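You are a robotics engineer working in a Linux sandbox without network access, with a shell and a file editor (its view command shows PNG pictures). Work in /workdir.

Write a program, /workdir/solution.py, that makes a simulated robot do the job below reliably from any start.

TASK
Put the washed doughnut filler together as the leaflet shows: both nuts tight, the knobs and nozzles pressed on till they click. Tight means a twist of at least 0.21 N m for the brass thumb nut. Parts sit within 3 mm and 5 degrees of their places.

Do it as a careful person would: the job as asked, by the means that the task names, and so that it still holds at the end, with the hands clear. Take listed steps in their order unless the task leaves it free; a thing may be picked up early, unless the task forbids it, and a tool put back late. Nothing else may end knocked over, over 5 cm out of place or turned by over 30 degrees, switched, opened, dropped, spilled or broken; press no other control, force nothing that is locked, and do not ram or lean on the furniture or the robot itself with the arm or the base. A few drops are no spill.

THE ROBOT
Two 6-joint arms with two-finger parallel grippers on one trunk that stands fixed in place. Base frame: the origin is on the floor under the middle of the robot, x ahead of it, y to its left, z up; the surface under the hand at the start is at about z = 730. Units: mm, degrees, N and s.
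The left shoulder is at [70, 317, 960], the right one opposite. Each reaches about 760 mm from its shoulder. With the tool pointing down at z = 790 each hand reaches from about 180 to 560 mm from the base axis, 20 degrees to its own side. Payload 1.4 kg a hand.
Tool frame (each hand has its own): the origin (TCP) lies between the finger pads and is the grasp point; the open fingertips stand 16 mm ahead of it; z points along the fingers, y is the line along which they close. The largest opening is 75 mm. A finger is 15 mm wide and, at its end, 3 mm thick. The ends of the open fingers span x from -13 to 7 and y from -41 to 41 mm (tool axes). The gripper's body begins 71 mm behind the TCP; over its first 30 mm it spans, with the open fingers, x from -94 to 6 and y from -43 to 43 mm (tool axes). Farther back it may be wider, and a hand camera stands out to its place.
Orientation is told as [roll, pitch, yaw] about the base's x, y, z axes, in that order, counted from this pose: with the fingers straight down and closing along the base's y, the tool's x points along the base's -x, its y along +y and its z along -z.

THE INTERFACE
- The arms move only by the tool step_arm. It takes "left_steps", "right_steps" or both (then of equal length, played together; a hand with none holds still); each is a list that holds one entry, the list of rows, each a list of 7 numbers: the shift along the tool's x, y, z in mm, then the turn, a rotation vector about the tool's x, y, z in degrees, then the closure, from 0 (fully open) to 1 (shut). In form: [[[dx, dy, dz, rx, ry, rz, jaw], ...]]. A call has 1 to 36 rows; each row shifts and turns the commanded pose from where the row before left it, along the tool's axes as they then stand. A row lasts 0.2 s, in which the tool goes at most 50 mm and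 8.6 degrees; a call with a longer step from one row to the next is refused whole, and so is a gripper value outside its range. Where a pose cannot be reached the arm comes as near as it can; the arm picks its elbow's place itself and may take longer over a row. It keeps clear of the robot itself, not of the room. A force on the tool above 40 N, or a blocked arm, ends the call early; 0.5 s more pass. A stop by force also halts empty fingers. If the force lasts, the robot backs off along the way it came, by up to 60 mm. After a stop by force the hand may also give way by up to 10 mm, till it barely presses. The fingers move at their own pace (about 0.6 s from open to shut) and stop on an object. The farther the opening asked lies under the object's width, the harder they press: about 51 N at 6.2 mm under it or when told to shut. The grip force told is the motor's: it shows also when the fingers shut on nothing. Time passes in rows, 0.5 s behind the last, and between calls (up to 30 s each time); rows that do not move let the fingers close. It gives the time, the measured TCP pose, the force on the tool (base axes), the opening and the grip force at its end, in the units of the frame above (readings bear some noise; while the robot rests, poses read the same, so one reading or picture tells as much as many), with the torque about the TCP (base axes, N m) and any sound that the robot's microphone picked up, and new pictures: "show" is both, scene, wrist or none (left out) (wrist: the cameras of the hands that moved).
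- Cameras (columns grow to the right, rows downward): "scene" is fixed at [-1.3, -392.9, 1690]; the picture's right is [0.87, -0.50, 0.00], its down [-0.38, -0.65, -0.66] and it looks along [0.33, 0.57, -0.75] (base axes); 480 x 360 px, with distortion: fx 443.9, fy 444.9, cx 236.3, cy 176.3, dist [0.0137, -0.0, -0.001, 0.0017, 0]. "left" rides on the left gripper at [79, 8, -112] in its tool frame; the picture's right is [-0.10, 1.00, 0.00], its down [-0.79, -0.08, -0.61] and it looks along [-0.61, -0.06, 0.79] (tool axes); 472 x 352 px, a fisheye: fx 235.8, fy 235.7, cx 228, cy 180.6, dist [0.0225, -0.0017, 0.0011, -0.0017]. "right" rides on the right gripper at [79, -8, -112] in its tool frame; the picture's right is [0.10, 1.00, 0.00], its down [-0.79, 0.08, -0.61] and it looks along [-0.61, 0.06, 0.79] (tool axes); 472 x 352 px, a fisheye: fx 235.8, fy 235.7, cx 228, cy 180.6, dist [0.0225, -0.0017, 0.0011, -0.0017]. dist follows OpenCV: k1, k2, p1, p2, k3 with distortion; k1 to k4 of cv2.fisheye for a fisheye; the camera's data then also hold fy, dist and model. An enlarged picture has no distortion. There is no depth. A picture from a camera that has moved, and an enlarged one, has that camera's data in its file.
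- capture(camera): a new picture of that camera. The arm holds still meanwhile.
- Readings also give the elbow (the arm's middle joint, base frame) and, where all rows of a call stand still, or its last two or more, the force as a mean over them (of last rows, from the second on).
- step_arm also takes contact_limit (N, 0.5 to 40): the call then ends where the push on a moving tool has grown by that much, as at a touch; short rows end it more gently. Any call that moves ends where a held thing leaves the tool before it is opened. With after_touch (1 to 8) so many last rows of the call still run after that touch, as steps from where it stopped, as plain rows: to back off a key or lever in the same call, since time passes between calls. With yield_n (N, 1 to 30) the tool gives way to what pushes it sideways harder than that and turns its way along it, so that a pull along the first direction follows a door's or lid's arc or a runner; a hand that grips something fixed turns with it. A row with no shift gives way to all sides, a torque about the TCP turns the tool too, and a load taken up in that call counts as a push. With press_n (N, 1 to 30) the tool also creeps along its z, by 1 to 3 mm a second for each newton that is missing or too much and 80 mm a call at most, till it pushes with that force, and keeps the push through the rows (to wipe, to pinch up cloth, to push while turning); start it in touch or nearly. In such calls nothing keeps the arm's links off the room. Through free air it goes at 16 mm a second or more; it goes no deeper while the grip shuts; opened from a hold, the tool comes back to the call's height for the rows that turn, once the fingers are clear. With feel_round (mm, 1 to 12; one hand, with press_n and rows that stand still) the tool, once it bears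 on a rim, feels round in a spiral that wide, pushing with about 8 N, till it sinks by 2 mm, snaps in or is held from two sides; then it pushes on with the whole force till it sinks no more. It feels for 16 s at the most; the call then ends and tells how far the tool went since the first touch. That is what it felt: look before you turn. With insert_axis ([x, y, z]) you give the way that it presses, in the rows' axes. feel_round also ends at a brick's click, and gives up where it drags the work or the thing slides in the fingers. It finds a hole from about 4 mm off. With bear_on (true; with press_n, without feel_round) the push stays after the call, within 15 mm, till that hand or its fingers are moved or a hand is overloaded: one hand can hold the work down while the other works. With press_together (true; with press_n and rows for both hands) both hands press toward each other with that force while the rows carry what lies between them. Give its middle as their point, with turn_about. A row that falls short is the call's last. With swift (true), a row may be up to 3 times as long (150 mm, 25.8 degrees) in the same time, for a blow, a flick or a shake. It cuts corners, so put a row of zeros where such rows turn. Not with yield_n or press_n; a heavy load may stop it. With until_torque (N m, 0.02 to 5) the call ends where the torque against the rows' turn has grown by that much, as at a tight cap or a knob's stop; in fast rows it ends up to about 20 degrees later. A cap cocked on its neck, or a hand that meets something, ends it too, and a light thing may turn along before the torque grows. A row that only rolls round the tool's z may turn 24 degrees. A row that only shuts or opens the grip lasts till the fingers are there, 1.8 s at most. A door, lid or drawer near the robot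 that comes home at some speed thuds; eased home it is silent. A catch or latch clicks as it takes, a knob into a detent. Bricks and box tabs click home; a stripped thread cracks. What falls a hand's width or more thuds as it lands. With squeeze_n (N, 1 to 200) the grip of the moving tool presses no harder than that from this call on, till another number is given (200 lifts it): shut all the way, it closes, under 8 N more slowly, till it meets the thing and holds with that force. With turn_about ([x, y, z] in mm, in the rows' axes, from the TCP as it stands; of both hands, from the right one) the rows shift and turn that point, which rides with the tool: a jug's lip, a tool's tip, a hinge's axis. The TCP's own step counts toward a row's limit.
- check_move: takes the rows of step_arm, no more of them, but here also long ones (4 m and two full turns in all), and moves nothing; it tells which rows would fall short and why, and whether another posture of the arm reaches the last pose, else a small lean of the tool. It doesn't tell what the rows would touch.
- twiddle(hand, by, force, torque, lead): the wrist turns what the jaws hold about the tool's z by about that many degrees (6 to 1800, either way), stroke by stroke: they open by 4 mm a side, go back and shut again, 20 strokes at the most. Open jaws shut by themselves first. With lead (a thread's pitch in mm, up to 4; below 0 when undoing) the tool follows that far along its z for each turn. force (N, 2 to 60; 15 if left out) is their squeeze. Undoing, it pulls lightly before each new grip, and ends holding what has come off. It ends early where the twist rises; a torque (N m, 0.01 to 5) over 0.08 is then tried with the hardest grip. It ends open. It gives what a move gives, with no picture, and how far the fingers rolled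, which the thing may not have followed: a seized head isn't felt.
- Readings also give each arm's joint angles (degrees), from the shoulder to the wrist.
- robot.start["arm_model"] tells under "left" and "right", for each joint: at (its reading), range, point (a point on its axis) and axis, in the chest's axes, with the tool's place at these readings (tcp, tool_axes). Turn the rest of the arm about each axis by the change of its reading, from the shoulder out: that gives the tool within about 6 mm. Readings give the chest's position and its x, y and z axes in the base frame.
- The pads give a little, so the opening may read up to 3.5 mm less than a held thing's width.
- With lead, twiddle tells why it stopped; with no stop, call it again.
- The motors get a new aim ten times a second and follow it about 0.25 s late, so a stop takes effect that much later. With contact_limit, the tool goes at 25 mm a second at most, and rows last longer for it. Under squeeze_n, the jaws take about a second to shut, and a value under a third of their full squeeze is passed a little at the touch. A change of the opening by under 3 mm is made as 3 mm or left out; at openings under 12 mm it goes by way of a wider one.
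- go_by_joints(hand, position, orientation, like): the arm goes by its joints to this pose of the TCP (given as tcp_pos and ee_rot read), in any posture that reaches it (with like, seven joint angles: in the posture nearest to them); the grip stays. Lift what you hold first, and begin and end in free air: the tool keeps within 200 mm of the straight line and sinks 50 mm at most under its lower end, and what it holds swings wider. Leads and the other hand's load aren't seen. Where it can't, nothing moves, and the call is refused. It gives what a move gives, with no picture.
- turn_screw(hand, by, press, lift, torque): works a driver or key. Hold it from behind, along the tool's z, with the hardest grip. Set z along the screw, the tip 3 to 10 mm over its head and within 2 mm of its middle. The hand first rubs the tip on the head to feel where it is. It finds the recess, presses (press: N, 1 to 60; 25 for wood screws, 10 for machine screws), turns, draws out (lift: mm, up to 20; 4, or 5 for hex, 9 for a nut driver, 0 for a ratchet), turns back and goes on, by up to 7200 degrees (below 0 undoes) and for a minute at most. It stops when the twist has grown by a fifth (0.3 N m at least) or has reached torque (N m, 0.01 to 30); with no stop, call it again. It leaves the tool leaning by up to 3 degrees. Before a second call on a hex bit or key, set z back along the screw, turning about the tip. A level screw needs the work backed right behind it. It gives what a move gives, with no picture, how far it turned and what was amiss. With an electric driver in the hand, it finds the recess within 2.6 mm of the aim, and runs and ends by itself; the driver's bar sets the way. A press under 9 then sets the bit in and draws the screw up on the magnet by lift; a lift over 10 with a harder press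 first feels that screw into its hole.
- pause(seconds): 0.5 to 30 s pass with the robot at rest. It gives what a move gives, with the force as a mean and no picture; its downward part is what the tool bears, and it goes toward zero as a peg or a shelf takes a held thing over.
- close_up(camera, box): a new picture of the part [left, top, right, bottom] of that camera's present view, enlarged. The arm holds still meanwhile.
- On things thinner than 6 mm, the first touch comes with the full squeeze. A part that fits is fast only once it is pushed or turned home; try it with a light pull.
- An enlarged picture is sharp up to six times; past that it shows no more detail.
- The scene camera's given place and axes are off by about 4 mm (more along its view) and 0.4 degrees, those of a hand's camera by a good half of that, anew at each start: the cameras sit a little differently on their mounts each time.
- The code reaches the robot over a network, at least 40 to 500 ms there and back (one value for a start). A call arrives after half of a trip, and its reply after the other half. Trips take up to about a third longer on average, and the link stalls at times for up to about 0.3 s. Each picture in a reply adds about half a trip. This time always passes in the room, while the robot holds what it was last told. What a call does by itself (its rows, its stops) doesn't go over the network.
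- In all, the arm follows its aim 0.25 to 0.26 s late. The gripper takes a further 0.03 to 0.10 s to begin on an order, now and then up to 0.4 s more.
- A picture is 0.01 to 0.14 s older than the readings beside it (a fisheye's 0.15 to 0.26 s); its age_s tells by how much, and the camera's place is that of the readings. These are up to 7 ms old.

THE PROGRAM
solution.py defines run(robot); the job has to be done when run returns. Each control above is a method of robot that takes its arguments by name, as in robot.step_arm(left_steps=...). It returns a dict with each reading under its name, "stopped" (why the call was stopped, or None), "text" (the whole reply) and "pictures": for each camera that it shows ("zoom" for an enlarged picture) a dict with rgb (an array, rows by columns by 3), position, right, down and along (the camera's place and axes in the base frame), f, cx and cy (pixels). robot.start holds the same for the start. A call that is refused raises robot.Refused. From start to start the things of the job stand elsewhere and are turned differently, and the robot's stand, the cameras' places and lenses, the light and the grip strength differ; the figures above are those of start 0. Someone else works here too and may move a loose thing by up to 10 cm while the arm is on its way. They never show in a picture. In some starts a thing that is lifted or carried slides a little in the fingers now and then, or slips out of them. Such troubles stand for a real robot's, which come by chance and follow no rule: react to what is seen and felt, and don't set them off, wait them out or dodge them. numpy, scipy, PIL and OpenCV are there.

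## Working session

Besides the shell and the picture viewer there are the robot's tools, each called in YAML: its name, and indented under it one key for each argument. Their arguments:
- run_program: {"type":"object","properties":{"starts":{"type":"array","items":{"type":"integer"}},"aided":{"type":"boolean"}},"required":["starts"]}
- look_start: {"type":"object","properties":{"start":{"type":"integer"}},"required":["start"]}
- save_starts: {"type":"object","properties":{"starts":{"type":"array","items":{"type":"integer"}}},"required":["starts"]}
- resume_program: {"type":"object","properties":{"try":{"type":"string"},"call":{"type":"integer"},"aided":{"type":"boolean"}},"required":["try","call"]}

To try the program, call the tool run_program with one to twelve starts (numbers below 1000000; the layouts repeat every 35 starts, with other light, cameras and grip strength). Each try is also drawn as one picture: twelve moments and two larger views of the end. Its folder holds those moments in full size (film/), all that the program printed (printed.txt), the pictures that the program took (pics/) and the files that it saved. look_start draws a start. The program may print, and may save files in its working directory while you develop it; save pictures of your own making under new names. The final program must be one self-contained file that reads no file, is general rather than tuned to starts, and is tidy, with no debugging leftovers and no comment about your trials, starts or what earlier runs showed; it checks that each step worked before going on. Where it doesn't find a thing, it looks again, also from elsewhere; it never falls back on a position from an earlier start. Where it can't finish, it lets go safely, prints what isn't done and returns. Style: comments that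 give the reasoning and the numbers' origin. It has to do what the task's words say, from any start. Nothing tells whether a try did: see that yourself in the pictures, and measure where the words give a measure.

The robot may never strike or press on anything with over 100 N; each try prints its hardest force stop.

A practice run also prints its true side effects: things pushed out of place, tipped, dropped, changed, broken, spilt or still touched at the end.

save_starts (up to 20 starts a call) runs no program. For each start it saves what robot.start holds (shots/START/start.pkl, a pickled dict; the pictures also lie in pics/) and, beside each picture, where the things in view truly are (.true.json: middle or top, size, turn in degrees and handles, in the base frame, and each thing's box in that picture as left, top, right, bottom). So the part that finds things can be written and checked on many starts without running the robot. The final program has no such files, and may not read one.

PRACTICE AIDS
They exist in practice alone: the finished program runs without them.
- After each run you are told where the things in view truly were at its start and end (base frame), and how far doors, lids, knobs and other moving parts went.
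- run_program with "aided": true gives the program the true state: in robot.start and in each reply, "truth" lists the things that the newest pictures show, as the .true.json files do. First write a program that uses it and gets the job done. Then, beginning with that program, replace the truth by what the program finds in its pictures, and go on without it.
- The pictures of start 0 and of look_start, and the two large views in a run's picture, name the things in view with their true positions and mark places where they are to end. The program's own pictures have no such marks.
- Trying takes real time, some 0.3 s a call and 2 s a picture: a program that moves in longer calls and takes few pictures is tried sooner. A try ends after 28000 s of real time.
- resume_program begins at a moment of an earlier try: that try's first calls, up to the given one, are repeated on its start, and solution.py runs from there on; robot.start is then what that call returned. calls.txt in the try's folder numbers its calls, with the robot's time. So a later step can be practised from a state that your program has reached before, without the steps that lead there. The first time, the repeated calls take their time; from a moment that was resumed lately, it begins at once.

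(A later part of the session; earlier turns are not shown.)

View /workdir/tmp/s.png

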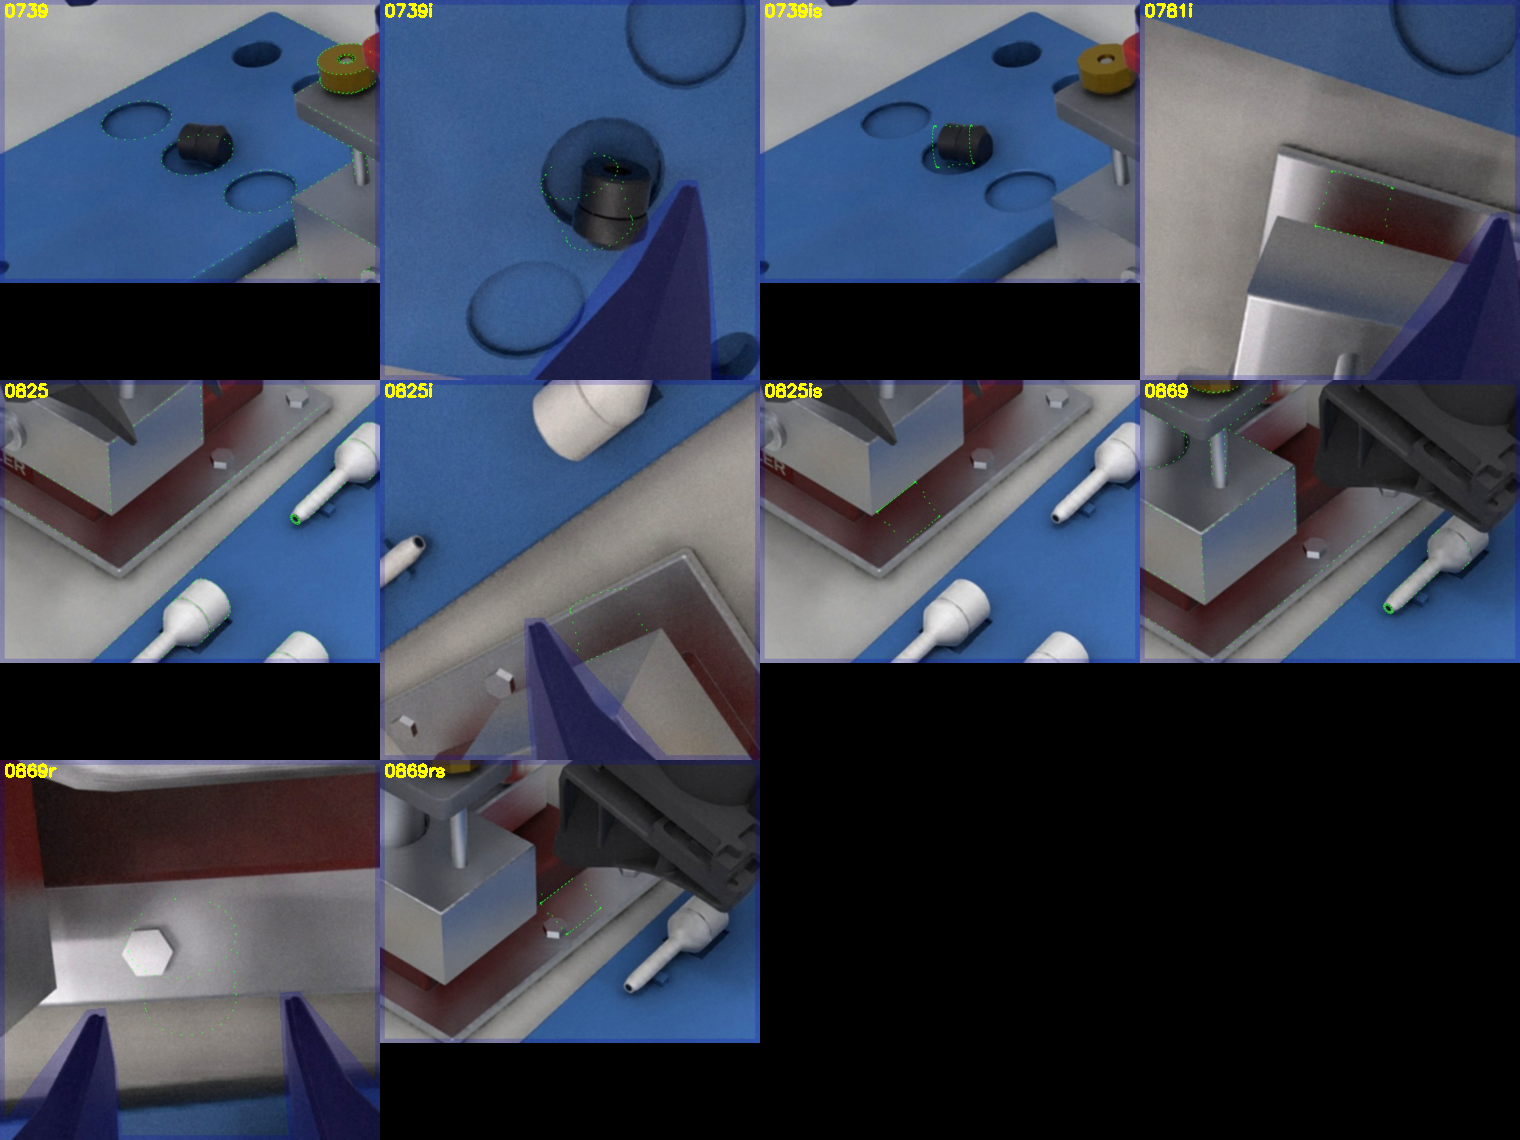

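```bash
cd /workdir && for p in 206:994 206:1057 217:929 217:1025 226:930; do s=${p%:*}; c=${p#*:}; echo "== $p"; W=190 ./lg 050 $s $((c-12)) $((c+10)) | grep -E 'plan|pick|gripped|MISHAP'; done; W=190 ./lg 050 33 135 152; W=190 ./lg 050 212 196 215; grep FAIL tmp/stress1.txt | cut -c1-330
```

```text
== 206:994
985 pick nozzle(384,82,750|z -1.00,-0.03,0.01) (356,81,761|z 0.29,0.01,-0.96) [ 0.05 1.24 -0.45 0.01 -0.09 -0.72] 3.14
991 gripped 15.60 7.80
994 MISHAP the fingers missed the nozzle
994 plan left False 3.85 nozzle(384,82,750|z -1.00,-0.03,0.01) (9,0,10|z -0.87,0,-0.50) (403,336,780|z -1.00,0,0)
1002 pick nozzle(385,82,750|z -1.00,-0.04,0) (374,81,760|z 0.50,0.02,-0.87) [ 0.02 -0.31 -0.16 0.01 -0.21 0.26] 2.19
== 206:1057
1047 pick nozzle(520,87,750|z -1.00,-0.04,0.01) (492,86,761|z 0.29,0.01,-0.96) [ 0.96 0.58 -0.24 -0.02 0.33 -0.16] 3.22
1054 gripped 15.60 7.80
1057 MISHAP the fingers missed the nozzle
1057 plan left False 2.85 nozzle(520,87,750|z -1.00,-0.04,0.01) (10,0,29|z -0.92,0,-0.38) (403,226,780|z -1.00,0,0)
1062 pick nozzle(520,87,751|z -1.00,-0.03,0.02) (491,86,761|z 0.37,0.01,-0.93) [-0.21 -0.13 0.35 -0.01 0.13 -0.4 ] 3.29
1067 gripped 6.50 7.80
== 217:929
918 pick nozzle(462,41,750|z -1.00,0.02,0.01) (434,42,761|z 0.29,0,-0.96) [ 0.92 1.84 0.02 0.01 0.29 -0.05] 3.31
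926 gripped 15.40 7.80
929 MISHAP the fingers missed the nozzle
929 plan left False 3.51 nozzle(462,41,750|z -1.00,0.02,0.01) (10,0,30|z -0.97,0,-0.26) (353,218,780|z -1.00,0,0)
934 pick nozzle(462,41,751|z -1.00,0.01,0.01) (431,41,762|z 0.25,0,-0.97) [-0.1 -0.35 0.3 0. 0.16 0.06] 3.58
== 217:1025
1015 plan left False 4.45 nozzle(325,-12,750|z -1.00,0.02,0.01) (11,0,30|z -0.98,0,-0.22) (353,163,780|z -1.00,0,0)
1019 pick nozzle(325,-11,750|z -1.00,0.02,0.01) (295,-11,762|z 0.20,0,-0.98) [ 0.24 1.15 0.11 0.01 0.24 -0.33] 3.91
1022 gripped 15.70 7.80
1025 MISHAP the fingers missed the nozzle
1025 plan left False 6.60 nozzle(325,-11,750|z -1.00,0.02,0.01) (11,0,33|z -0.98,0,-0.22) (353,163,780|z -1.00,0,0)
1029 pick nozzle(325,-12,751|z -1.00,0.02,0.01) (292,-11,762|z 0.20,0,-0.98) [-0.21 -0.15 0.18 -0. 0. 0.06] 4.24
1032 gripped 6.60 7.80
== 226:930
921 pick nozzle(496,75,750|z -0.98,0.19,0.01) (468,81,761|z 0.28,-0.06,-0.96) [ 0.81 0.6 -0.16 0.06 0.26 -0.4 ] 3.11
927 gripped 15.40 7.80
930 MISHAP the fingers missed the nozzle
930 plan left False 4.67 nozzle(496,75,750|z -0.98,0.19,0.01) (8,0,-13|z -0.77,0,-0.64) (351,222,780|z -1.00,0,0)
937 pick nozzle(495,76,750|z -0.98,0.19,0.01) (508,73,758|z 0.62,-0.12,-0.77) [-1.17 0.32 0.21 0.01 0.06 0.04] 1.84
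135 refit ball(237,373,739|z 0,0,1.00) [0 0.48 0.19 0.44 0.09 -0.54]
135 push tips 5.63 30 [[-0.5 0.87 0. ] 0]
143 refit ball(225,402,739|z 0,0,1.00) [0.19 0.39 0.34 0.39 0.33 -0.50]
143 plan left False 3.68 ball(225,402,739|z 0,0,1.00) (-1,0,11|z 0,0,-1.00) (421,170,785|z 0,0,1.00)
147 refit ball(224,403,738|z 0,0,1.00) [0.42 0.42 0.26 0.41 0.43 -0.47]
147 pick ball(224,403,738|z 0,0,1.00) (224,403,750|z 0,0,-1.00) [-0.97 1.25 -0.35 0.01 0.01 0. ] 1.65
148 call step_arm left hand out of reach, approached as far as the arm can: row 4 (row 4: the arm would meet the robot's body; short by 5.0 mm and 0.0 degrees) F=[0, -0, -0.6] T=[-0.01, -0.0
149 MISHAP the arm fell short
149 plan left False 6.37 ball(224,403,738|z 0,0,1.00) (-1,0,11|z 0,0,-1.00) (421,170,785|z 0,0,1.00)
197 tap [0. 0. 0.] [ 0.3 -0.29 17.56] [-2.04 -0.67 3.74] [-6.10 -0.80 -0.80]
198 slide 2 [-0.09 -0.58 2.65] 0.44 [1.20 -0.50 4.90]
199 slide 3 [-0.43 -0.57 2.32] 0.39 [1.50 1.00 5.20]
202 plan left False 2.53 ball(559,376,738|z 0,0,1.00) (-1,0,11|z 0,0,-1.00) (409,222,786|z 0,0,1.00)
206 refit ball(554,376,739|z 0,0,1.00) [0.05 0.46 0.46 0.46 0.45 -0.46]
206 pick ball(554,376,739|z 0,0,1.00) (554,375,750|z 0,0,-1.00) [-5.52 0.38 0.02 0. 0. 0.02] -4.12
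206 MISHAP the ball lies otherwise than it seemed
206 room [[1 piston(477,469,795|z 0,0,1.00)]]
206 plan left True 4.39 piston(477,469,795|z 0,0,1.00) (-4,0,31|z 0.17,0,-0.98) (308,351,789|z 0,0,1.00)
211 refit piston(477,469,795|z -0.01,0,1.00) [0.51 0.51 0.51 0.51 0.21 -0.45 -0.61]
211 pick piston(477,469,795|z -0.01,0,1.00) (475,472,826|z 0.09,-0.15,-0.99) [-0.82 -0.96 -0.11 0.26 -0.3 0.01] 20
214 gripped 25.80 27
FAIL 046_start109 16 423326 x394 nozzle fell [ -49. -122.   35.] z [0. 0. 1.] [room ][room ][tip 3 30][room ][tip 2 30][room ][tip 2 30][room ][tip 2 30][room ][tip 3 30][room ][tip 2 30][room ][tip 2 30][room ][tip 3 30][room ][tip 2 30]!!no nozzle comes to lie as needed[room ][room ][tip 3 30][room ][tip 2 30][room ][tip 3 30]
FAIL 039_start17 6 969925 x419 plate fell [ 184. -330.   18.] z [0. 0. 1.] [room ][room ][tip inf 180][pis inf 180][pis inf 180][pis inf 180]!!the plate lies where it cannot be got at[room ][room ][tip inf 180][pis inf 180][pis inf 180][pis inf 180]!!the plate lies where it cannot be got at[room ][room ][tip inf 180][pis inf 180
```

```bash
cd /workdir; pkill -f stress.py; wc -l src/*.py; ls tmp | head -80; cat src/g_search.py
```

```text
    91 src/a_math.py
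   149 src/b_shape.py
   189 src/c_parts.py
   146 src/d_view.py
   173 src/e_scene.py
   405 src/f_arm.py
   218 src/g_search.py
    68 src/h_grasp.py
   273 src/i_bench.py
   243 src/j_hands.py
   401 src/k_job.py
  2356 total
ba1.pkl
ba1.py
ba2.pkl
ba2.py
ba3.pkl
ba3.py
built.py
calls.py
dry1.txt
dry2.txt
e1.py
e2.py
e3.py
e4.py
e5.py
e50.py
e51.py
e6.py
ends
fing.py
ims.pkl
insp
k.py
nz.pkl
o1.txt
o13.txt
o18.txt
o2.txt
o8.txt
raw.py
refits_14.pkl
refits_15.pkl
refits_17.pkl
refits_18.pkl
refits_19.pkl
s.png
s2.png
sh.py
sol_dev.py
sol_h.py
sol_prep.py
src_039
src_040
src_046
src_049
src_050
stress1.txt
t1.pkl
t1.py
t10.py
t11.py
t12.py
t13.py
t14.py
t15.py
t16.py
t17.py
t18.py
t19.py
t2.py
t20.py
t21.py
t22.py
t23.py
t24.py
t25.py
t26.py
t27.py
t28.py
t29.py
t3.py
t30.py
t31.py
t4.py
t40.py
t5.py
t6.py
t7.py
t8.py
t9.py
# ---------------------------------------------------------------------------------------------
# Finding things: outlines are tried all over the bench, and the best few are fitted.
# ---------------------------------------------------------------------------------------------
def visible_outline(group, eye, most, others=()):
    """Up to `most` edge samples that a group of (shape, pose) shows to the eye, past other solids."""
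    points, tangents = (np.concatenate(a) for a in zip(*[shape.outline(pose, eye) for shape, pose in group]))
    seen = np.flatnonzero(in_sight([*others, *(s for shape, pose in group for s in shape.solids_at(pose))], points, eye))
    seen = seen[np.linspace(0, len(seen) - 1, min(most, len(seen))).astype(int)]
    return points[seen], tangents[seen]


def peaks(scores, places, count, apart):
    """The indices of the best scores whose places are at least `apart` from each other."""
    scores, found = scores.copy(), []
    while len(found) < count and len(scores) and scores.max() > 0:
        found.append(np.argmax(scores))
        scores[norm(places - places[found[-1]]) < apart] = 0
    return found


def find_fixture(scene, views, frames, xs, ys, share=0.37):
    """Look for the body, a tray (with what it holds) or the leaflet, within these ranges."""
    for view in views:
        view.pose = view.camera.pose
    places = lattice(np.arange(*xs, 6), np.arange(*ys, 6), [BENCH])
    places = places[np.any([view.shows(places) for view in views], 0)]
    if not len(places):
        return
    middle, yaws, votes = places.mean(0), np.arange(-24, 25, 4), []
    for yaw in yaws:
        frames[0].local = shift(middle) @ turn(Z, yaw)
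        group = [(frame.shape, frame.pose) for frame in frames]
        sums, counts = np.sum([view.votes(*visible_outline(group, view.eye, 160), places - middle, 3)
                               for view in views], 0)
        votes.append(sums / np.maximum(160, counts.max()))
    votes, before, results = np.array(votes), scene.save(), []
    for i in peaks(votes.max(0) - 0.15, places, 3, 12):
        pose = shift(places[i]) @ turn(Z, yaws[votes[:, i].argmax()])
        scene.reset(frames[0], None, pose, (30, 30, 0.2, 0.05, 0.05, 6))
        tally = scene.fit(scene.things + frames, views, 8, 4)
        matched, expected = sum(tally[frame] for frame in frames)
        note("fixture", frames[0].pose, votes[:, i].max(), matched, expected)
        # A true match finds about half of its edges, a false one under a third.
        if matched > share * expected and expected > 0.3 * sum(len(frame.shape.edges) for frame in frames):
            results.append((matched, scene.save()))
        scene.restore(before)
    if results:
        scene.restore(max(results, key=lambda result: result[0])[1])
        scene.things += frames
    for view in views:
        view.pose = view.camera.pose


def floor_at(solids, places):
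    """The height of what a part would rest on at these places: the highest level top."""
    floor = np.full(len(places), BENCH)
    for frame, half, is_round in solids:
        if not is_round and frame[2, 2] > 0.99 and half[2] < 100:
            over = (np.abs((places - place_of(frame)) @ frame[:3, :2]) < half[:2]).all(1)
            floor[over] = np.maximum(floor[over], frame[2, 3] + half[2])
    return floor


def attitudes_of(kind):
    """The ways a part may lie, as (turn, whether it leans on something)."""
    ways = []
    for rest in kind.rests:
        upright = kind.is_round and abs(rest[2, 2]) > 0.5
        ways += [(turn(Z, yaw) @ rest, False) for yaw in ([0] if upright else range(0, 360 if kind is NOZZLE else 180, 15))]
    if kind.is_round and kind is not BALL:
        ways += [(turn(Z, yaw) @ turn(Y, tilt), True)
                 for tilt, step in ((25, 45), (63, 24)) for yaw in range(0, 360, step)]
    return ways


def guesses(kind, views, solids, places):
    """For each place, the level and the leaning pose that the views support best, with scores."""
    floor = floor_at(solids, places)
    middles = np.column_stack([places[:, :2], floor + kind.size.min() / 2 + 0.3 * np.ptp(kind.size)])
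    room = gap(solids, middles, 12)
    seen = np.array([(room > 0.3 * kind.size.min()) & view.shows(middles) & (norm(middles - view.eye) < 620)
                     for view in views])
    for row, view in zip(seen, views):
        row[row] = in_sight(solids, middles[row], view.eye)
    tints, busy = (np.sum(seen * values, 0) / np.maximum(seen.sum(0), 1) for values in (
        [view.tint(middles, kind.colour) for view in views], [view.busy(middles) for view in views]))
    wanted = (tints > (0.15 if (kind.colour == GREY).all() else 0.35)) & (busy > 0.04)
    raised = [solid for solid in solids if solid[1].max() < 400]
    by_a_prop = np.abs(gap(raised, places + 8 * Z)) < 0.4 * kind.size.max()
    scores, poses = np.zeros((2, len(places))), shift([places, places])
    tiles = (places[:, :2] // 80) @ [1000, 1]
    for tile in np.unique(tiles[wanted]):
        cells = np.flatnonzero(wanted & (tiles == tile))
        middle = middles[cells].mean(0)
        merit = [row[cells].mean() / norm(view.eye - middle) ** 2 for row, view in zip(seen, views)]
        chosen = [i for i in np.argsort(merit)[-4:] if merit[i]]
        for attitude, leans in attitudes_of(kind):
            if leans and not by_a_prop[cells].any():
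                continue
            spots = np.column_stack([places[cells, :2], floor[cells] + kind.height(attitude)])
            if leans:   # its low end is then on the bench
                spots[:, 2] = BENCH + kind.height(attitude)
            total = np.zeros((2, len(cells)))
            for i in chosen:
                outline = visible_outline([(kind.shape, shift(middle) @ attitude)], views[i].eye, 40)
                total += views[i].votes(*outline, spots - middle, 2) * seen[i, cells]
            score, row = total[0] / (total[1] + 20) * (by_a_prop[cells] | (not leans)), int(leans)
            better = score > scores[row, cells]
            scores[row, cells[better]], poses[row, cells[better]] = score[better], shift(spots[better]) @ attitude
    return scores, poses


def likeness(scene, part, views):
    """How well the views bear out a part, from 0 to 1: by its edges, and by its colour.

    Print and patterns match any outline in part, so what matches as well beside it counts less.
    Any two straight edges match the sides of a round part, so its rims have to match as well.
    """
    others, skin = scene.solids([part]), apply(part.pose, part.shape.skin)
    matched, expected, tints = np.zeros(2), np.full(2, 8.0), [[0.0]]    # of all samples, and of the rims'
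    for view in views:
        mask = scene.samples(view, [part], others + part.shape.solids_at(part.pose))[0]
        if mask.any():
            pixels, along, across = view.lines(*(a[mask] for a in part.shape.outline(part.pose, view.eye)))
            doubt = np.hypot(1.1, 0.45 * view.focal[0] / norm(view.eye - place_of(part.pose)))
            here, *beside = (view.edges_near((pixels + 5 * doubt * way[:2], along, across),
                                             np.full(len(pixels), doubt))[1] for way in (0 * X, *circle(5)))
            fresh = view.fresh[view.cell(pixels)] * (np.flatnonzero(mask) < [[np.inf], [len(part.shape.edges) or np.inf]])
            matched, expected = matched + fresh @ (here - 0.8 * np.mean(beside, 0)), expected + fresh.sum(1)
        tints.append(view.tint(skin[view.shows(skin) & in_sight(others, skin, view.eye)], part.kind.colour))
    return min(matched / expected * [1, 1.6]) * min(1, 0.2 + 1.5 * np.concatenate(tints).mean())


PLAIN = 0.17   # seen from close by, a part has a likeness of 0.25 or more, and an empty place under 0.1


def can_rest(part, solids):
    """Whether a part is outside all solids and, if it is not level, has something to lean on."""
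    hull = apply(part.pose, part.shape.hull)
    gaps, tilt = gap(solids, hull), angle(part.pose[:3, 2], Z)
    leans = part.kind is not BALL and abs((tilt + 45) % 90 - 45) > 13
    return -5 < gaps.min() < 6 and (not leans or gaps[hull[:, 2] > hull[:, 2].min() + 7].min() < 6)


# Doubts about a part: in its holder, somehow in a hole, askew in one, lying level, or leaning.
SEATED, SUNK, ASKEW = (0.7, 0.7, 0.3, 0.5, 0.5, 0.5), (1.5, 1.5, 3, 3, 3, 2), (3, 3, 3, 6, 6, 6)
LEVEL, LEANING = (3, 3, 1, 1, 1, 8), (4, 4, 4, 10, 10, 10)


def nearest(views, solids, point):
    """The five views that show a point best."""
    return sorted((view for view in views if view.shows(point)),
                  key=lambda view: (norm(view.eye - point) + 300 * (not in_sight(solids, point, view.eye))) / view.focal[0])[:5]


def settle(scene, part, pose, doubt, views, widest=3):
    """Fit a part from a guess at how it lies. Gives its likeness."""
    solids = scene.solids([part])
    views = nearest(views, solids, place_of(pose))
    scene.set_down(part, pose, doubt)
    scene.fit([part], views, 6, widest)
    return likeness(scene, part, views) * (doubt in (SUNK, ASKEW) or can_rest(part, solids))


def likely_starts(scene, part, views, shifts, turns, count):
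    """Of the poses in its parent that these shifts and turns give a part, those that the views support best."""
    turned, others = nudge(part.local, np.hstack([0 * turns, turns]), place_of(part.local)), scene.solids([part])
    votes = np.zeros((len(turns), 1)) - 0.2 * norm(shifts)    # along a line of sight, the least shift is to win
    for view in views:
        for row, local in zip(votes, turned):
            outline = visible_outline([(part.shape, part.base @ local)], view.eye, 120, others + view.screens)
            row += view.votes(*outline, shifts @ part.base[:3, :3].T, 3 if view.fisheye is None else 2)[0]
    return [shift(shifts[i]) @ turned[votes[:, i].argmax()] for i in peaks(votes.max(0), shifts, count, 2)]


def refit(scene, part, doubt, views, shifts, turns=np.zeros((1, 3))):
    """Fit a part from where it is expected and from the likeliest other poses. Gives its likeness."""
    before, expected, results = scene.save(), part.local, []
    enlarged = [view for view in views if view.fisheye is None]
    for local in [expected, *likely_starts(scene, part, enlarged, shifts, turns, 4)]:
        scene.reset(part, part.parent, local, doubt)
        samples = scene.fit([part], views, 6, 5)[part][1]
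        # The farther from the expected pose, the better it has to match, the more so with few samples.
        moved = norm(twist_between(expected, part.local, place_of(expected)) * [1, 1, 1, 0.4, 0.4, 0.4])
        results.append((likeness(scene, part, views), moved * (0.006 + 0.5 / (samples + 10)), scene.save()))
        scene.restore(before)
    score, _, state = max(results, key=lambda result: result[0] - result[1])
    scene.restore(state)
    for view in views:
        view.pose = view.camera.pose
    note("refit", part, [r[0] for r in results] + [-likeness(scene, part, [view]) for view in enlarged], enlarged)
    return max(score, likeness(scene, part, [view for view in views if not view.screens]))


def find_near(scene, part, views, pose, doubt, chance):
    """How a part may lie that is only roughly at this pose, as (likeness, pose, doubt)."""
    scene.set_down(part, pose, doubt)
    # Turns that move the part's ends by some 14 mm, many of them about one axis alone.
    turns = chance.normal(0, min(25, 1600 / part.kind.size.max()), (120, 3)) * (chance.random((120, 3)) < 0.6)
    shifts = lattice(*[range(-27, 28, 3) if doubt is ASKEW else range(-12, 13, 2)] * 2, (-10, -5, 0, 5))
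    starts = likely_starts(scene, part, nearest(views, scene.solids([part]), place_of(pose))[:4], shifts, turns, 3)
    return [(0.85 * settle(scene, part, part.base @ local, doubt, views), part.pose, doubt) for local in starts]


def find_part(scene, part, views, places, tries):
    """Where such a part may lie, as (likeness, pose, doubt)."""
    scores, poses = guesses(part.kind, views, scene.solids([part]), places)
    apart, found = 0.7 * part.kind.size.min(), []
    for i in peaks(scores.max(0) - 0.1, places, tries, apart):
        near = np.flatnonzero(norm(places - places[i]) < apart)
        for row, doubt, credit in (0, LEVEL, 1), (1, LEANING, 0.85):   # a free fit flatters
            j = near[scores[row, near].argmax()]
            if scores[row, j] > 0.6 * scores[:, i].max():
                for pose in [poses[row, j], poses[row, j] @ turn(X, 180)][:len(part.kind.rests)]:
                    found.append((credit * settle(scene, part, pose, doubt, views), part.pose, doubt))
    return found
```

```bash
cd /workdir; cat src/c_parts.py; cat src/d_view.py
```

```text
# ---------------------------------------------------------------------------------------------
# The kit. Sizes are the parts' own, in mm, measured in pictures; where they lie is looked up.
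# The body's and the trays' origins lie on the bench, x pointing away from the robot.
# ---------------------------------------------------------------------------------------------
BENCH = 730.0
ROW = (0.0, 55.0, -55.0)     # seats, spigots, holes and pockets all come at this pitch
STUDS = (102.0, -102.0)
CRADLES = ((-93.3, 74), (-93.3, 129), (41.7, 129))
# Colours as shares of red, green and blue, with the bench as white.
GREY, RED, BRASS, BLUE = (0.33, 0.33, 0.34), (0.68, 0.16, 0.16), (0.53, 0.39, 0.08), (0.15, 0.32, 0.53)


def body_shape():
    shape = Shape()
    shape.box((-32.8, 32.8), (-120.3, 120.3), (32, 75), [75], True)    # valve block
    shape.line((-32.8, -120, 32), (-32.8, 120, 32))
    shape.box((-38.5, 121), (-130, 130), (0, 6.3), [6.3])              # foot
    shape.box((-26, 106), (-100, 100), (6, 32))                        # red plinth
    shape.box((30, 116), (-76, 76), (30, 110))                         # hopper
    shape.box((55, 119), (-82.7, 82.7), (100, 135.5), [135.5])
    for y in ROW:   # a barrel's seat, and the spigot in front of it
        shape.ring((0, y, 75), 19.2)
        shape.lathe([(11, 32.8, 11, 37), (5, 37, 5, 51)], [(11, 37), (3.7, 52.6)],
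                    shift((0, y, 50.6)) @ turn(Y, -90))
    for y in STUDS:
        shape.lathe([(3.3, 75, 3.3, 136), (4, 136, 4, 151)], [(3.4, 152)], shift(y * Y))
    return shape


def deep_tray_shape():
    shape = Shape(7)
    shape.box((-85.2, 205.3), (-87.5, 87.5), (0, 20), [0.8, 20])
    for y in ROW:
        shape.ring((-60, y, 20), 6.9)
        shape.ring((75, y, 20), 20)
    return shape


def flat_tray_shape():
    shape = Shape(7)
    shape.box((-140, 140.5), (-86.2, 154.6), (0, 11.7), [0.8, 11.7])
    for x in (-30, 30):   # rails under the plate and the bar
        shape.box((x - 4, x + 4), (-85, 28), (11, 24))
    for x, y in CRADLES:   # a rib under each nozzle's tube
        shape.box((x - 18, x - 12), (y - 8, y + 8), (11, 16))
    return shape


def leaflet_shape():
    """The leaflet on its stand, leaning back by 30 degrees: its outline and printed grid."""
    shape, lean = Shape(12), turn(Y, 30)
    shape.box((0, 20), (-214, 214), (0, 306), frame=lean)
    lines = [((-213, z), (213, z)) for z in (3, 100, 188, 276, 305)]
    lines += [((y, low), (y, 276)) for y, low in ((213, 3), (101.5, 12), (0, 100), (-101.5, 100), (-213, 3))]
    for ends in lines:
        shape.line(*apply(lean, np.array([(0, y, z) for y, z in ends])))
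    return shape


def room_shape():
    """What stands round the body, which is bolted to the bench: bench, walls, the other kit."""
    shape = Shape(12)
    shape.box((-500, 500), (-1100, 560), (-300, 0))    # the hand is not to go under its level either
    shape.line((-225, -450, 0), (-225, 520, 0))
    shape.box((-800, 500), (525, 600), (-40, 800))
    shape.box((480, 530), (-1100, 560), (-40, 800))
    shape.box((-180, 400), (-1000, -465), (0, 25))
    shape.box((-150, 400), (-1000, -480), (0, 90))
    return shape


def stand_shape():
    """The robot's own stand, in the base frame: as large as check_move takes it to be."""
    shape = Shape()
    shape.box((-150, 167), (-440, 440), (763, 860))
    shape.lathe([(35, 860, 35, 1700)])
    for y in (300, -300):
        shape.lathe([(50, 860, 50, 930), (70, 930, 70, 1030)], frame=shift((60, y, 0)))
    return shape


# The loose parts have their origin in their middle and their z upward as they are put on.
def ball_shape():
    shape = Shape()
    shape.radius = 9.5
    shape.lathe([(6.5, -6.5, 6.5, 6.5)])
    shape.cones = []
    return shape


def barrel_shape():
    """The wall mirrors the bench and hardly shows, so most samples go to the rim and the hole."""
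    shape = Shape(5, 6)
    shape.lathe([(18, -30, 18, 30)])
    for r, z, count, face in (17.9, 29.4, 24, 0), (14.3, 29.6, 40, 1), (17.9, -29.4, 24, 0), (6.9, -30, 20, -1):
        shape.ring(z * Z, r, count=count, face=face)
    return shape


def nut_shape():
    shape = Shape(3)
    shape.lathe([(14.4, -3, 14.4, 8), (8, -8, 8, -3)], [(14.4, 8), (14.4, -3), (7.5, -8)])
    for side in 1, -1:
        shape.ring(8 * side * Z, 4.4, face=side)
    return shape


def piston_shape():
    shape = Shape(4)
    shape.lathe([(13.5, -59.5, 13.5, 36), (3.7, 36, 3.7, 58)], [(13.5, 36), (2.6, 59.5), (13.5, -58.5)])
    return shape


def knob_shape():
    shape = Shape(3)
    shape.lathe([(10.8, -12.5, 10.8, 2), (11.8, 2, 11.8, 9), (12, 9, 8, 12.5)], [(10.8, -11.2), (11.8, 9)])
    return shape


def nozzle_shape():
    shape = Shape(4)
    shape.lathe([(11, -35, 11, -13), (11, -13, 3.9, -5.2), (3.9, -5.2, 3.9, 27), (3.9, 27, 2.7, 35)],
                [(11, -34.7), (11, -19.2), (2.7, 35), (1.9, 35)])
    return shape


def tips_shape():
    shape = Shape()
    shape.lathe([(4, -3, 4, 3)])
    return shape


def slab_shape(width, length, holes):
    shape = Shape()
    shape.box((-width / 2, width / 2), (-length / 2, length / 2), (-6, 6), [-5.7, 5.7])
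    for y, r in holes:
        shape.ring((0, y, 6), r, face=1)
    return shape


class Kind:
    """A sort of part: shape, colour, the poses that look the same, and the ways it can rest."""

    def __init__(self, name, shape, colour, size, weight, holds, is_round=True, lying=90):
        self.name, self.shape, self.colour, self.size = name, shape, np.array(colour), np.array(size, float)
        self.weight, self.is_round = weight, is_round     # in N
        self.holds = holds     # where along its length it may be gripped, its width there, and a cost
        # How far it is lifted straight up: out of a holder, or just off the bench.
        self.lift = (10 if name in ("ball", "barrel", "nut") else 25) * Z
        self.spins = turn(Z, np.arange(0, 360, 15 if is_round else 180))
        if shape.radius:
            self.spins = (self.spins[:, None] @ turn(Y, [-50, -45, -40, -35, -30, -20, -10, 0, 10, 20, 30, 35, 40, 45, 50])).reshape(-1, 4, 4)
        # It rests upright, lying or, if it has no thin end, upside down.
        self.rests = [np.eye(4), turn(Y, lying), turn(X, 180)][:1 if shape.radius else 2 if size[2] > 2 * size[0] else 3]

    def height(self, pose):
        """How far the part's middle is above its lowest point."""
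        up = pose[2, :3]
        if not self.shape.cones:
            return self.shape.radius or np.abs(up) @ self.size / 2
        return (np.reshape([cone[1:] for cone in self.shape.cones], (-1, 2)) @ [norm(up[:2]), -up[2]]).max()


BODY, LEAFLET, ROOM, STAND = body_shape(), leaflet_shape(), room_shape(), stand_shape()
DEEP_TRAY, FLAT_TRAY = deep_tray_shape(), flat_tray_shape()
BALL = Kind("ball", ball_shape(), RED, (19, 19, 19), 0, [(0, 19, 0)])
BARREL = Kind("barrel", barrel_shape(), GREY, (36, 36, 60), 1.8, [(16, 36, 0), (0, 36, 0.3), (-16, 36, 3)])
NUT = Kind("nut", nut_shape(), BRASS, (28, 28, 16), 0.6, [(2.5, 28, 0), (5, 28, 3), (0, 28, 3)])
PISTON = Kind("piston", piston_shape(), GREY, (27, 27, 119), 0.7, [(24, 27, 0), (0, 27, 1)])
KNOB = Kind("knob", knob_shape(), GREY, (24, 24, 25), 0.1, [(3, 24, 0)])
NOZZLE = Kind("nozzle", nozzle_shape(), GREY, (22, 22, 70), 0.1,
              [(-22, 22, 0), (4, 7.8, 0.5), (24, 7.8, 1), (27, 7.8, 1.2), (30, 7.8, 2)],
              lying=99.8)    # on the bench it rests on its cup and its tip
PLATE = Kind("plate", slab_shape(50, 236, [(y, 14.4) for y in ROW] + [(y, 4.8) for y in STUDS]),
             GREY, (50, 236, 12), 2.5, [(0, 50, 0), (12, 50, 1), (-12, 50, 1)], False)
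BAR = Kind("bar", slab_shape(26, 150, [(y, 4.8) for y in ROW]),
           RED, (26, 150, 12), 0.6, [(y, 26, abs(y) / 25) for y in (0, 14, -14, 52, -52)], False)
TIPS = Kind("fingertips", tips_shape(), GREY, (14, 14, 6), 0, [])    # the shut ones, as a thing to push with
# The radius of a ring that only a part's foot has: a hole, or a boss that may stand out by 5 mm.
MARKS = {BARREL: (6.9, [0]), NUT: (7.6, [0, 2.5, 5])}
KINDS = [BALL, NUT, BAR, PLATE, PISTON, NOZZLE, KNOB, BARREL]    # the easiest to see come first

# What each tray is made to hold, and where.
DEEP_TRAY_HOLDS = ([(KNOB, shift((0, y, 32.5))) for y in ROW]
                   + [(PISTON, shift((165, y, 65.5))) for y in ROW])
FLAT_TRAY_HOLDS = ([(PLATE, shift((0, 0, 30)) @ turn(Z, 90)), (BAR, shift((0, -68, 30)) @ turn(Z, 90))]
                   + [(NOZZLE, shift((x, y, 20.3)) @ turn(Y, -90)) for x, y in CRADLES])


# ---------------------------------------------------------------------------------------------
# Pictures
# ---------------------------------------------------------------------------------------------
class View:
    """One picture, and the frame of the camera that took it."""

    def __init__(self, picture, camera, blinds=(), white=None, screens=()):
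        """Blinds are the corners of things right before the lens, screens the solids of the robot farther off."""
        self.camera, self.pose, self.screens = camera, camera.pose, list(screens)
        self.focal = np.array([picture["f"], picture.get("fy", picture["f"])], np.float32)
        self.centre = np.array([picture["cx"], picture["cy"]], np.float32)
        self.fisheye = picture["dist"] if picture.get("model") == "fisheye" else None
        rgb = cv2.GaussianBlur(picture["rgb"].astype(np.float32), (0, 0), 0.7)
        self.white = white_of(rgb) if white is None else white
        self.image = np.clip(rgb * (130 / self.white), 0, 255).astype(np.uint8)
        self.grain = 0.4 + 1.5 * np.percentile(norm(np.diff(rgb[::3], axis=1) * 130 / self.white), 35) / 3 ** 0.5
        self.clear = np.zeros(rgb.shape[:2], np.uint8)
        self.clear[4:-4, 4:-4] = 1
        if self.fisheye is not None:   # the lens leaves the corners black, from 1.15 f on
            self.clear &= norm(np.indices(self.clear.shape).T - self.centre[::-1]).T < 1.13 * self.focal[0]
        self.whole, self.maps, self.matched = self.clear, {}, 0
        self.blind(blinds)

    def blind(self, blinds):
        clear = self.whole.copy()
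        for corners in blinds:
            hull = cv2.convexHull(np.clip(self.project(corners), -3000, 3000).astype(np.int32))
            cv2.fillConvexPoly(clear, hull, 0)
        self.clear = self.fresh = cv2.erode(clear, np.ones((5, 5), np.uint8))

    def kept(self, camera, outlines):
        """The view for a later search, blind to the edges that known things account for."""
        view = copy.copy(self)
        view.camera, view.maps, view.fresh = camera, {}, self.fresh.copy()
        for points, tangents, step in outlines:
            ends = self.project(points[:, None] + 0.6 * step * tangents[:, None] * [[-1], [1]])
            cv2.polylines(view.fresh, np.round(ends).astype(np.int32), False, 0, 4)
        return view

    @property
    def eye(self):
        return place_of(self.pose)

    def project(self, points):
        local = (points - self.eye.astype(points.dtype)) @ self.pose[:3, :3].astype(points.dtype)
        if self.fisheye is None:
            scale = 1 / np.maximum(local[..., 2], 1e-3)
        else:
            off_axis = np.hypot(local[..., 0], local[..., 1]) + 1e-6
            theta = np.arctan2(off_axis, local[..., 2])
            k1, k2, k3, k4 = map(float, self.fisheye)
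            square = np.minimum(theta * theta, 1.5)
            scale = theta * (1 + square * (k1 + square * (k2 + square * (k3 + square * k4)))) / off_axis
        return local[..., :2] * scale[..., None] * self.focal + self.centre

    def cell(self, pixels):
        """Row and column of the nearest pixel; outside the picture, of its (masked) border."""
        height, width = self.clear.shape
        return (np.clip(pixels[..., 1] + 0.5, 0, height - 1).astype(int),
                np.clip(pixels[..., 0] + 0.5, 0, width - 1).astype(int))

    def shows(self, points):
        return (self.clear[self.cell(self.project(points))] > 0) & in_sight(self.screens, points, self.eye)

    def tint(self, points, colour):
        """How like a colour the picture is at these points, from 0 to 1."""
        rgb = self.image[self.cell(self.project(points))] + 3.0
        return np.exp(-0.5 * (norm(rgb / rgb.sum(-1, keepdims=True) - colour) / 0.13) ** 2)

    def lines(self, points, tangents):
        """Where edge samples show: pixels, and unit vectors along and across the edge."""
        pixels = self.project(points)
        along = unit(self.project(points + 0.1 * tangents) - pixels)
        return pixels, along, along[..., ::-1] * [-1, 1]

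    def edges_near(self, lines, doubt):
        """For each sample, how far across it the likeliest edge lies (px) and its weight (0 to 1)."""
        pixels, along, across = lines
        half = int(min(26, 2.5 * doubt.max() + 3))
        steps = np.arange(-half, half + 1.0)
        spots = np.float32(pixels[:, None] + steps[:, None] * across[:, None])
        picture = self.image.astype(np.float32)
        before, middle, after = (cv2.remap(picture, spots + np.float32(side * along[:, None]), None,
                                           cv2.INTER_LINEAR, borderMode=cv2.BORDER_REPLICATE)
                                 for side in (-1.5, 0, 1.5))
        profile = (before + middle + after) / 3
        # Grey levels per pixel across the edge, less what an edge of another direction would add.
        slope = (norm(profile[:, 2:] - profile[:, :-2]) / 2 - 0.2 * norm(after - before)[:, 1:-1]) / 3 ** 0.5
        left, here, right = slope[:, :-2], slope[:, 1:-1], slope[:, 2:]
        peaks = here * (here >= left) * (here >= right)
        steps = steps[2:-2]
        best = np.argmax(np.minimum(peaks, 12) * np.exp(-0.5 * (steps / doubt[:, None]) ** 2), 1)
        left, here, right, peak = (a[np.arange(len(best)), best] for a in (left, here, right, peaks))
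        miss = steps[best] + np.clip(0.5 * (left - right) / (left - 2 * here + right - 1e-6), -0.5, 0.5)
        return miss, self.strength(peak) / (1 + (miss / (0.8 * doubt)) ** 2) ** 2

    def strength(self, slope):
        """0 for a slope that the picture's grain may give, 1 for one that is surely an edge."""
        return np.clip((slope - self.grain) / (1 + self.grain), 0, 1)

    def edge_maps(self, slack):
        """For each of 8 directions: is there such an edge within `slack` px, beyond chance?"""
        if slack not in self.maps:
            dx, dy = (cv2.Sobel(self.image, cv2.CV_32F, 1 - i, i, scale=1 / 8) for i in (0, 1))
            xx, xy, yy = ((a * b).mean(2) for a, b in ((dx, dx), (dx, dy), (dy, dy)))
            layers = []
            for a in np.arange(8) * np.pi / 8:
                square = np.abs(xx * np.cos(a) ** 2 + xy * np.sin(2 * a) + yy * np.sin(a) ** 2)
                slope = np.sqrt(square) - 2 * np.sqrt(np.abs(xx + yy - square))
                layer = np.float32(self.strength(slope) * self.fresh)
                layer = cv2.dilate(layer, np.ones((2 * slack - 1,) * 2, np.uint8))
                layers.append(cv2.GaussianBlur(layer, (0, 0), 0.6 * slack))
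            layers = np.array(layers)
            self.maps[slack] = np.int8(100 * (layers - 0.7 * layers.mean(0)))
        return self.maps[slack]

    def busy(self, points):
        """How much unexplained edge there is within some 10 px of each point."""
        if "busy" not in self.maps:
            self.maps["busy"] = cv2.blur(self.edge_maps(2).max(0).clip(0).astype(np.uint8), (21, 21))
        return self.maps["busy"][self.cell(self.project(points))] / 100

    def votes(self, points, tangents, offsets, slack):
        """The summed edge evidence for an outline at each of many offsets, and the samples' count."""
        across = self.lines(points, tangents)[2]
        layer = np.round(np.arctan2(across[:, 1], across[:, 0]) * 8 / np.pi).astype(int) % 8
        row, column = self.cell(self.project(np.float32(points) + np.float32(offsets[:, None])))
        clear = self.fresh[row, column]
        return (self.edge_maps(slack)[layer, row, column] * clear).sum(1) / 100, clear.sum(1)


def camera_of(picture):
    """The pose of the camera that took a picture, as the robot tells it."""
    pose = shift(picture["position"])
    pose[:3, :3] = Rotation.from_matrix(np.transpose([picture[k] for k in ("right", "down", "along")])).as_matrix()
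    return pose


def white_of(rgb):
    """The bench's colour: that of the bright and nearly grey pixels."""
    pixels = rgb[::4, ::4].reshape(-1, 3)
    pixels = pixels[np.ptp(pixels, axis=1) < 0.22 * pixels.max(1)]
    bright = pixels.sum(1)
    return np.median(pixels[bright > 0.6 * np.percentile(bright, 90)], 0) + 1
```

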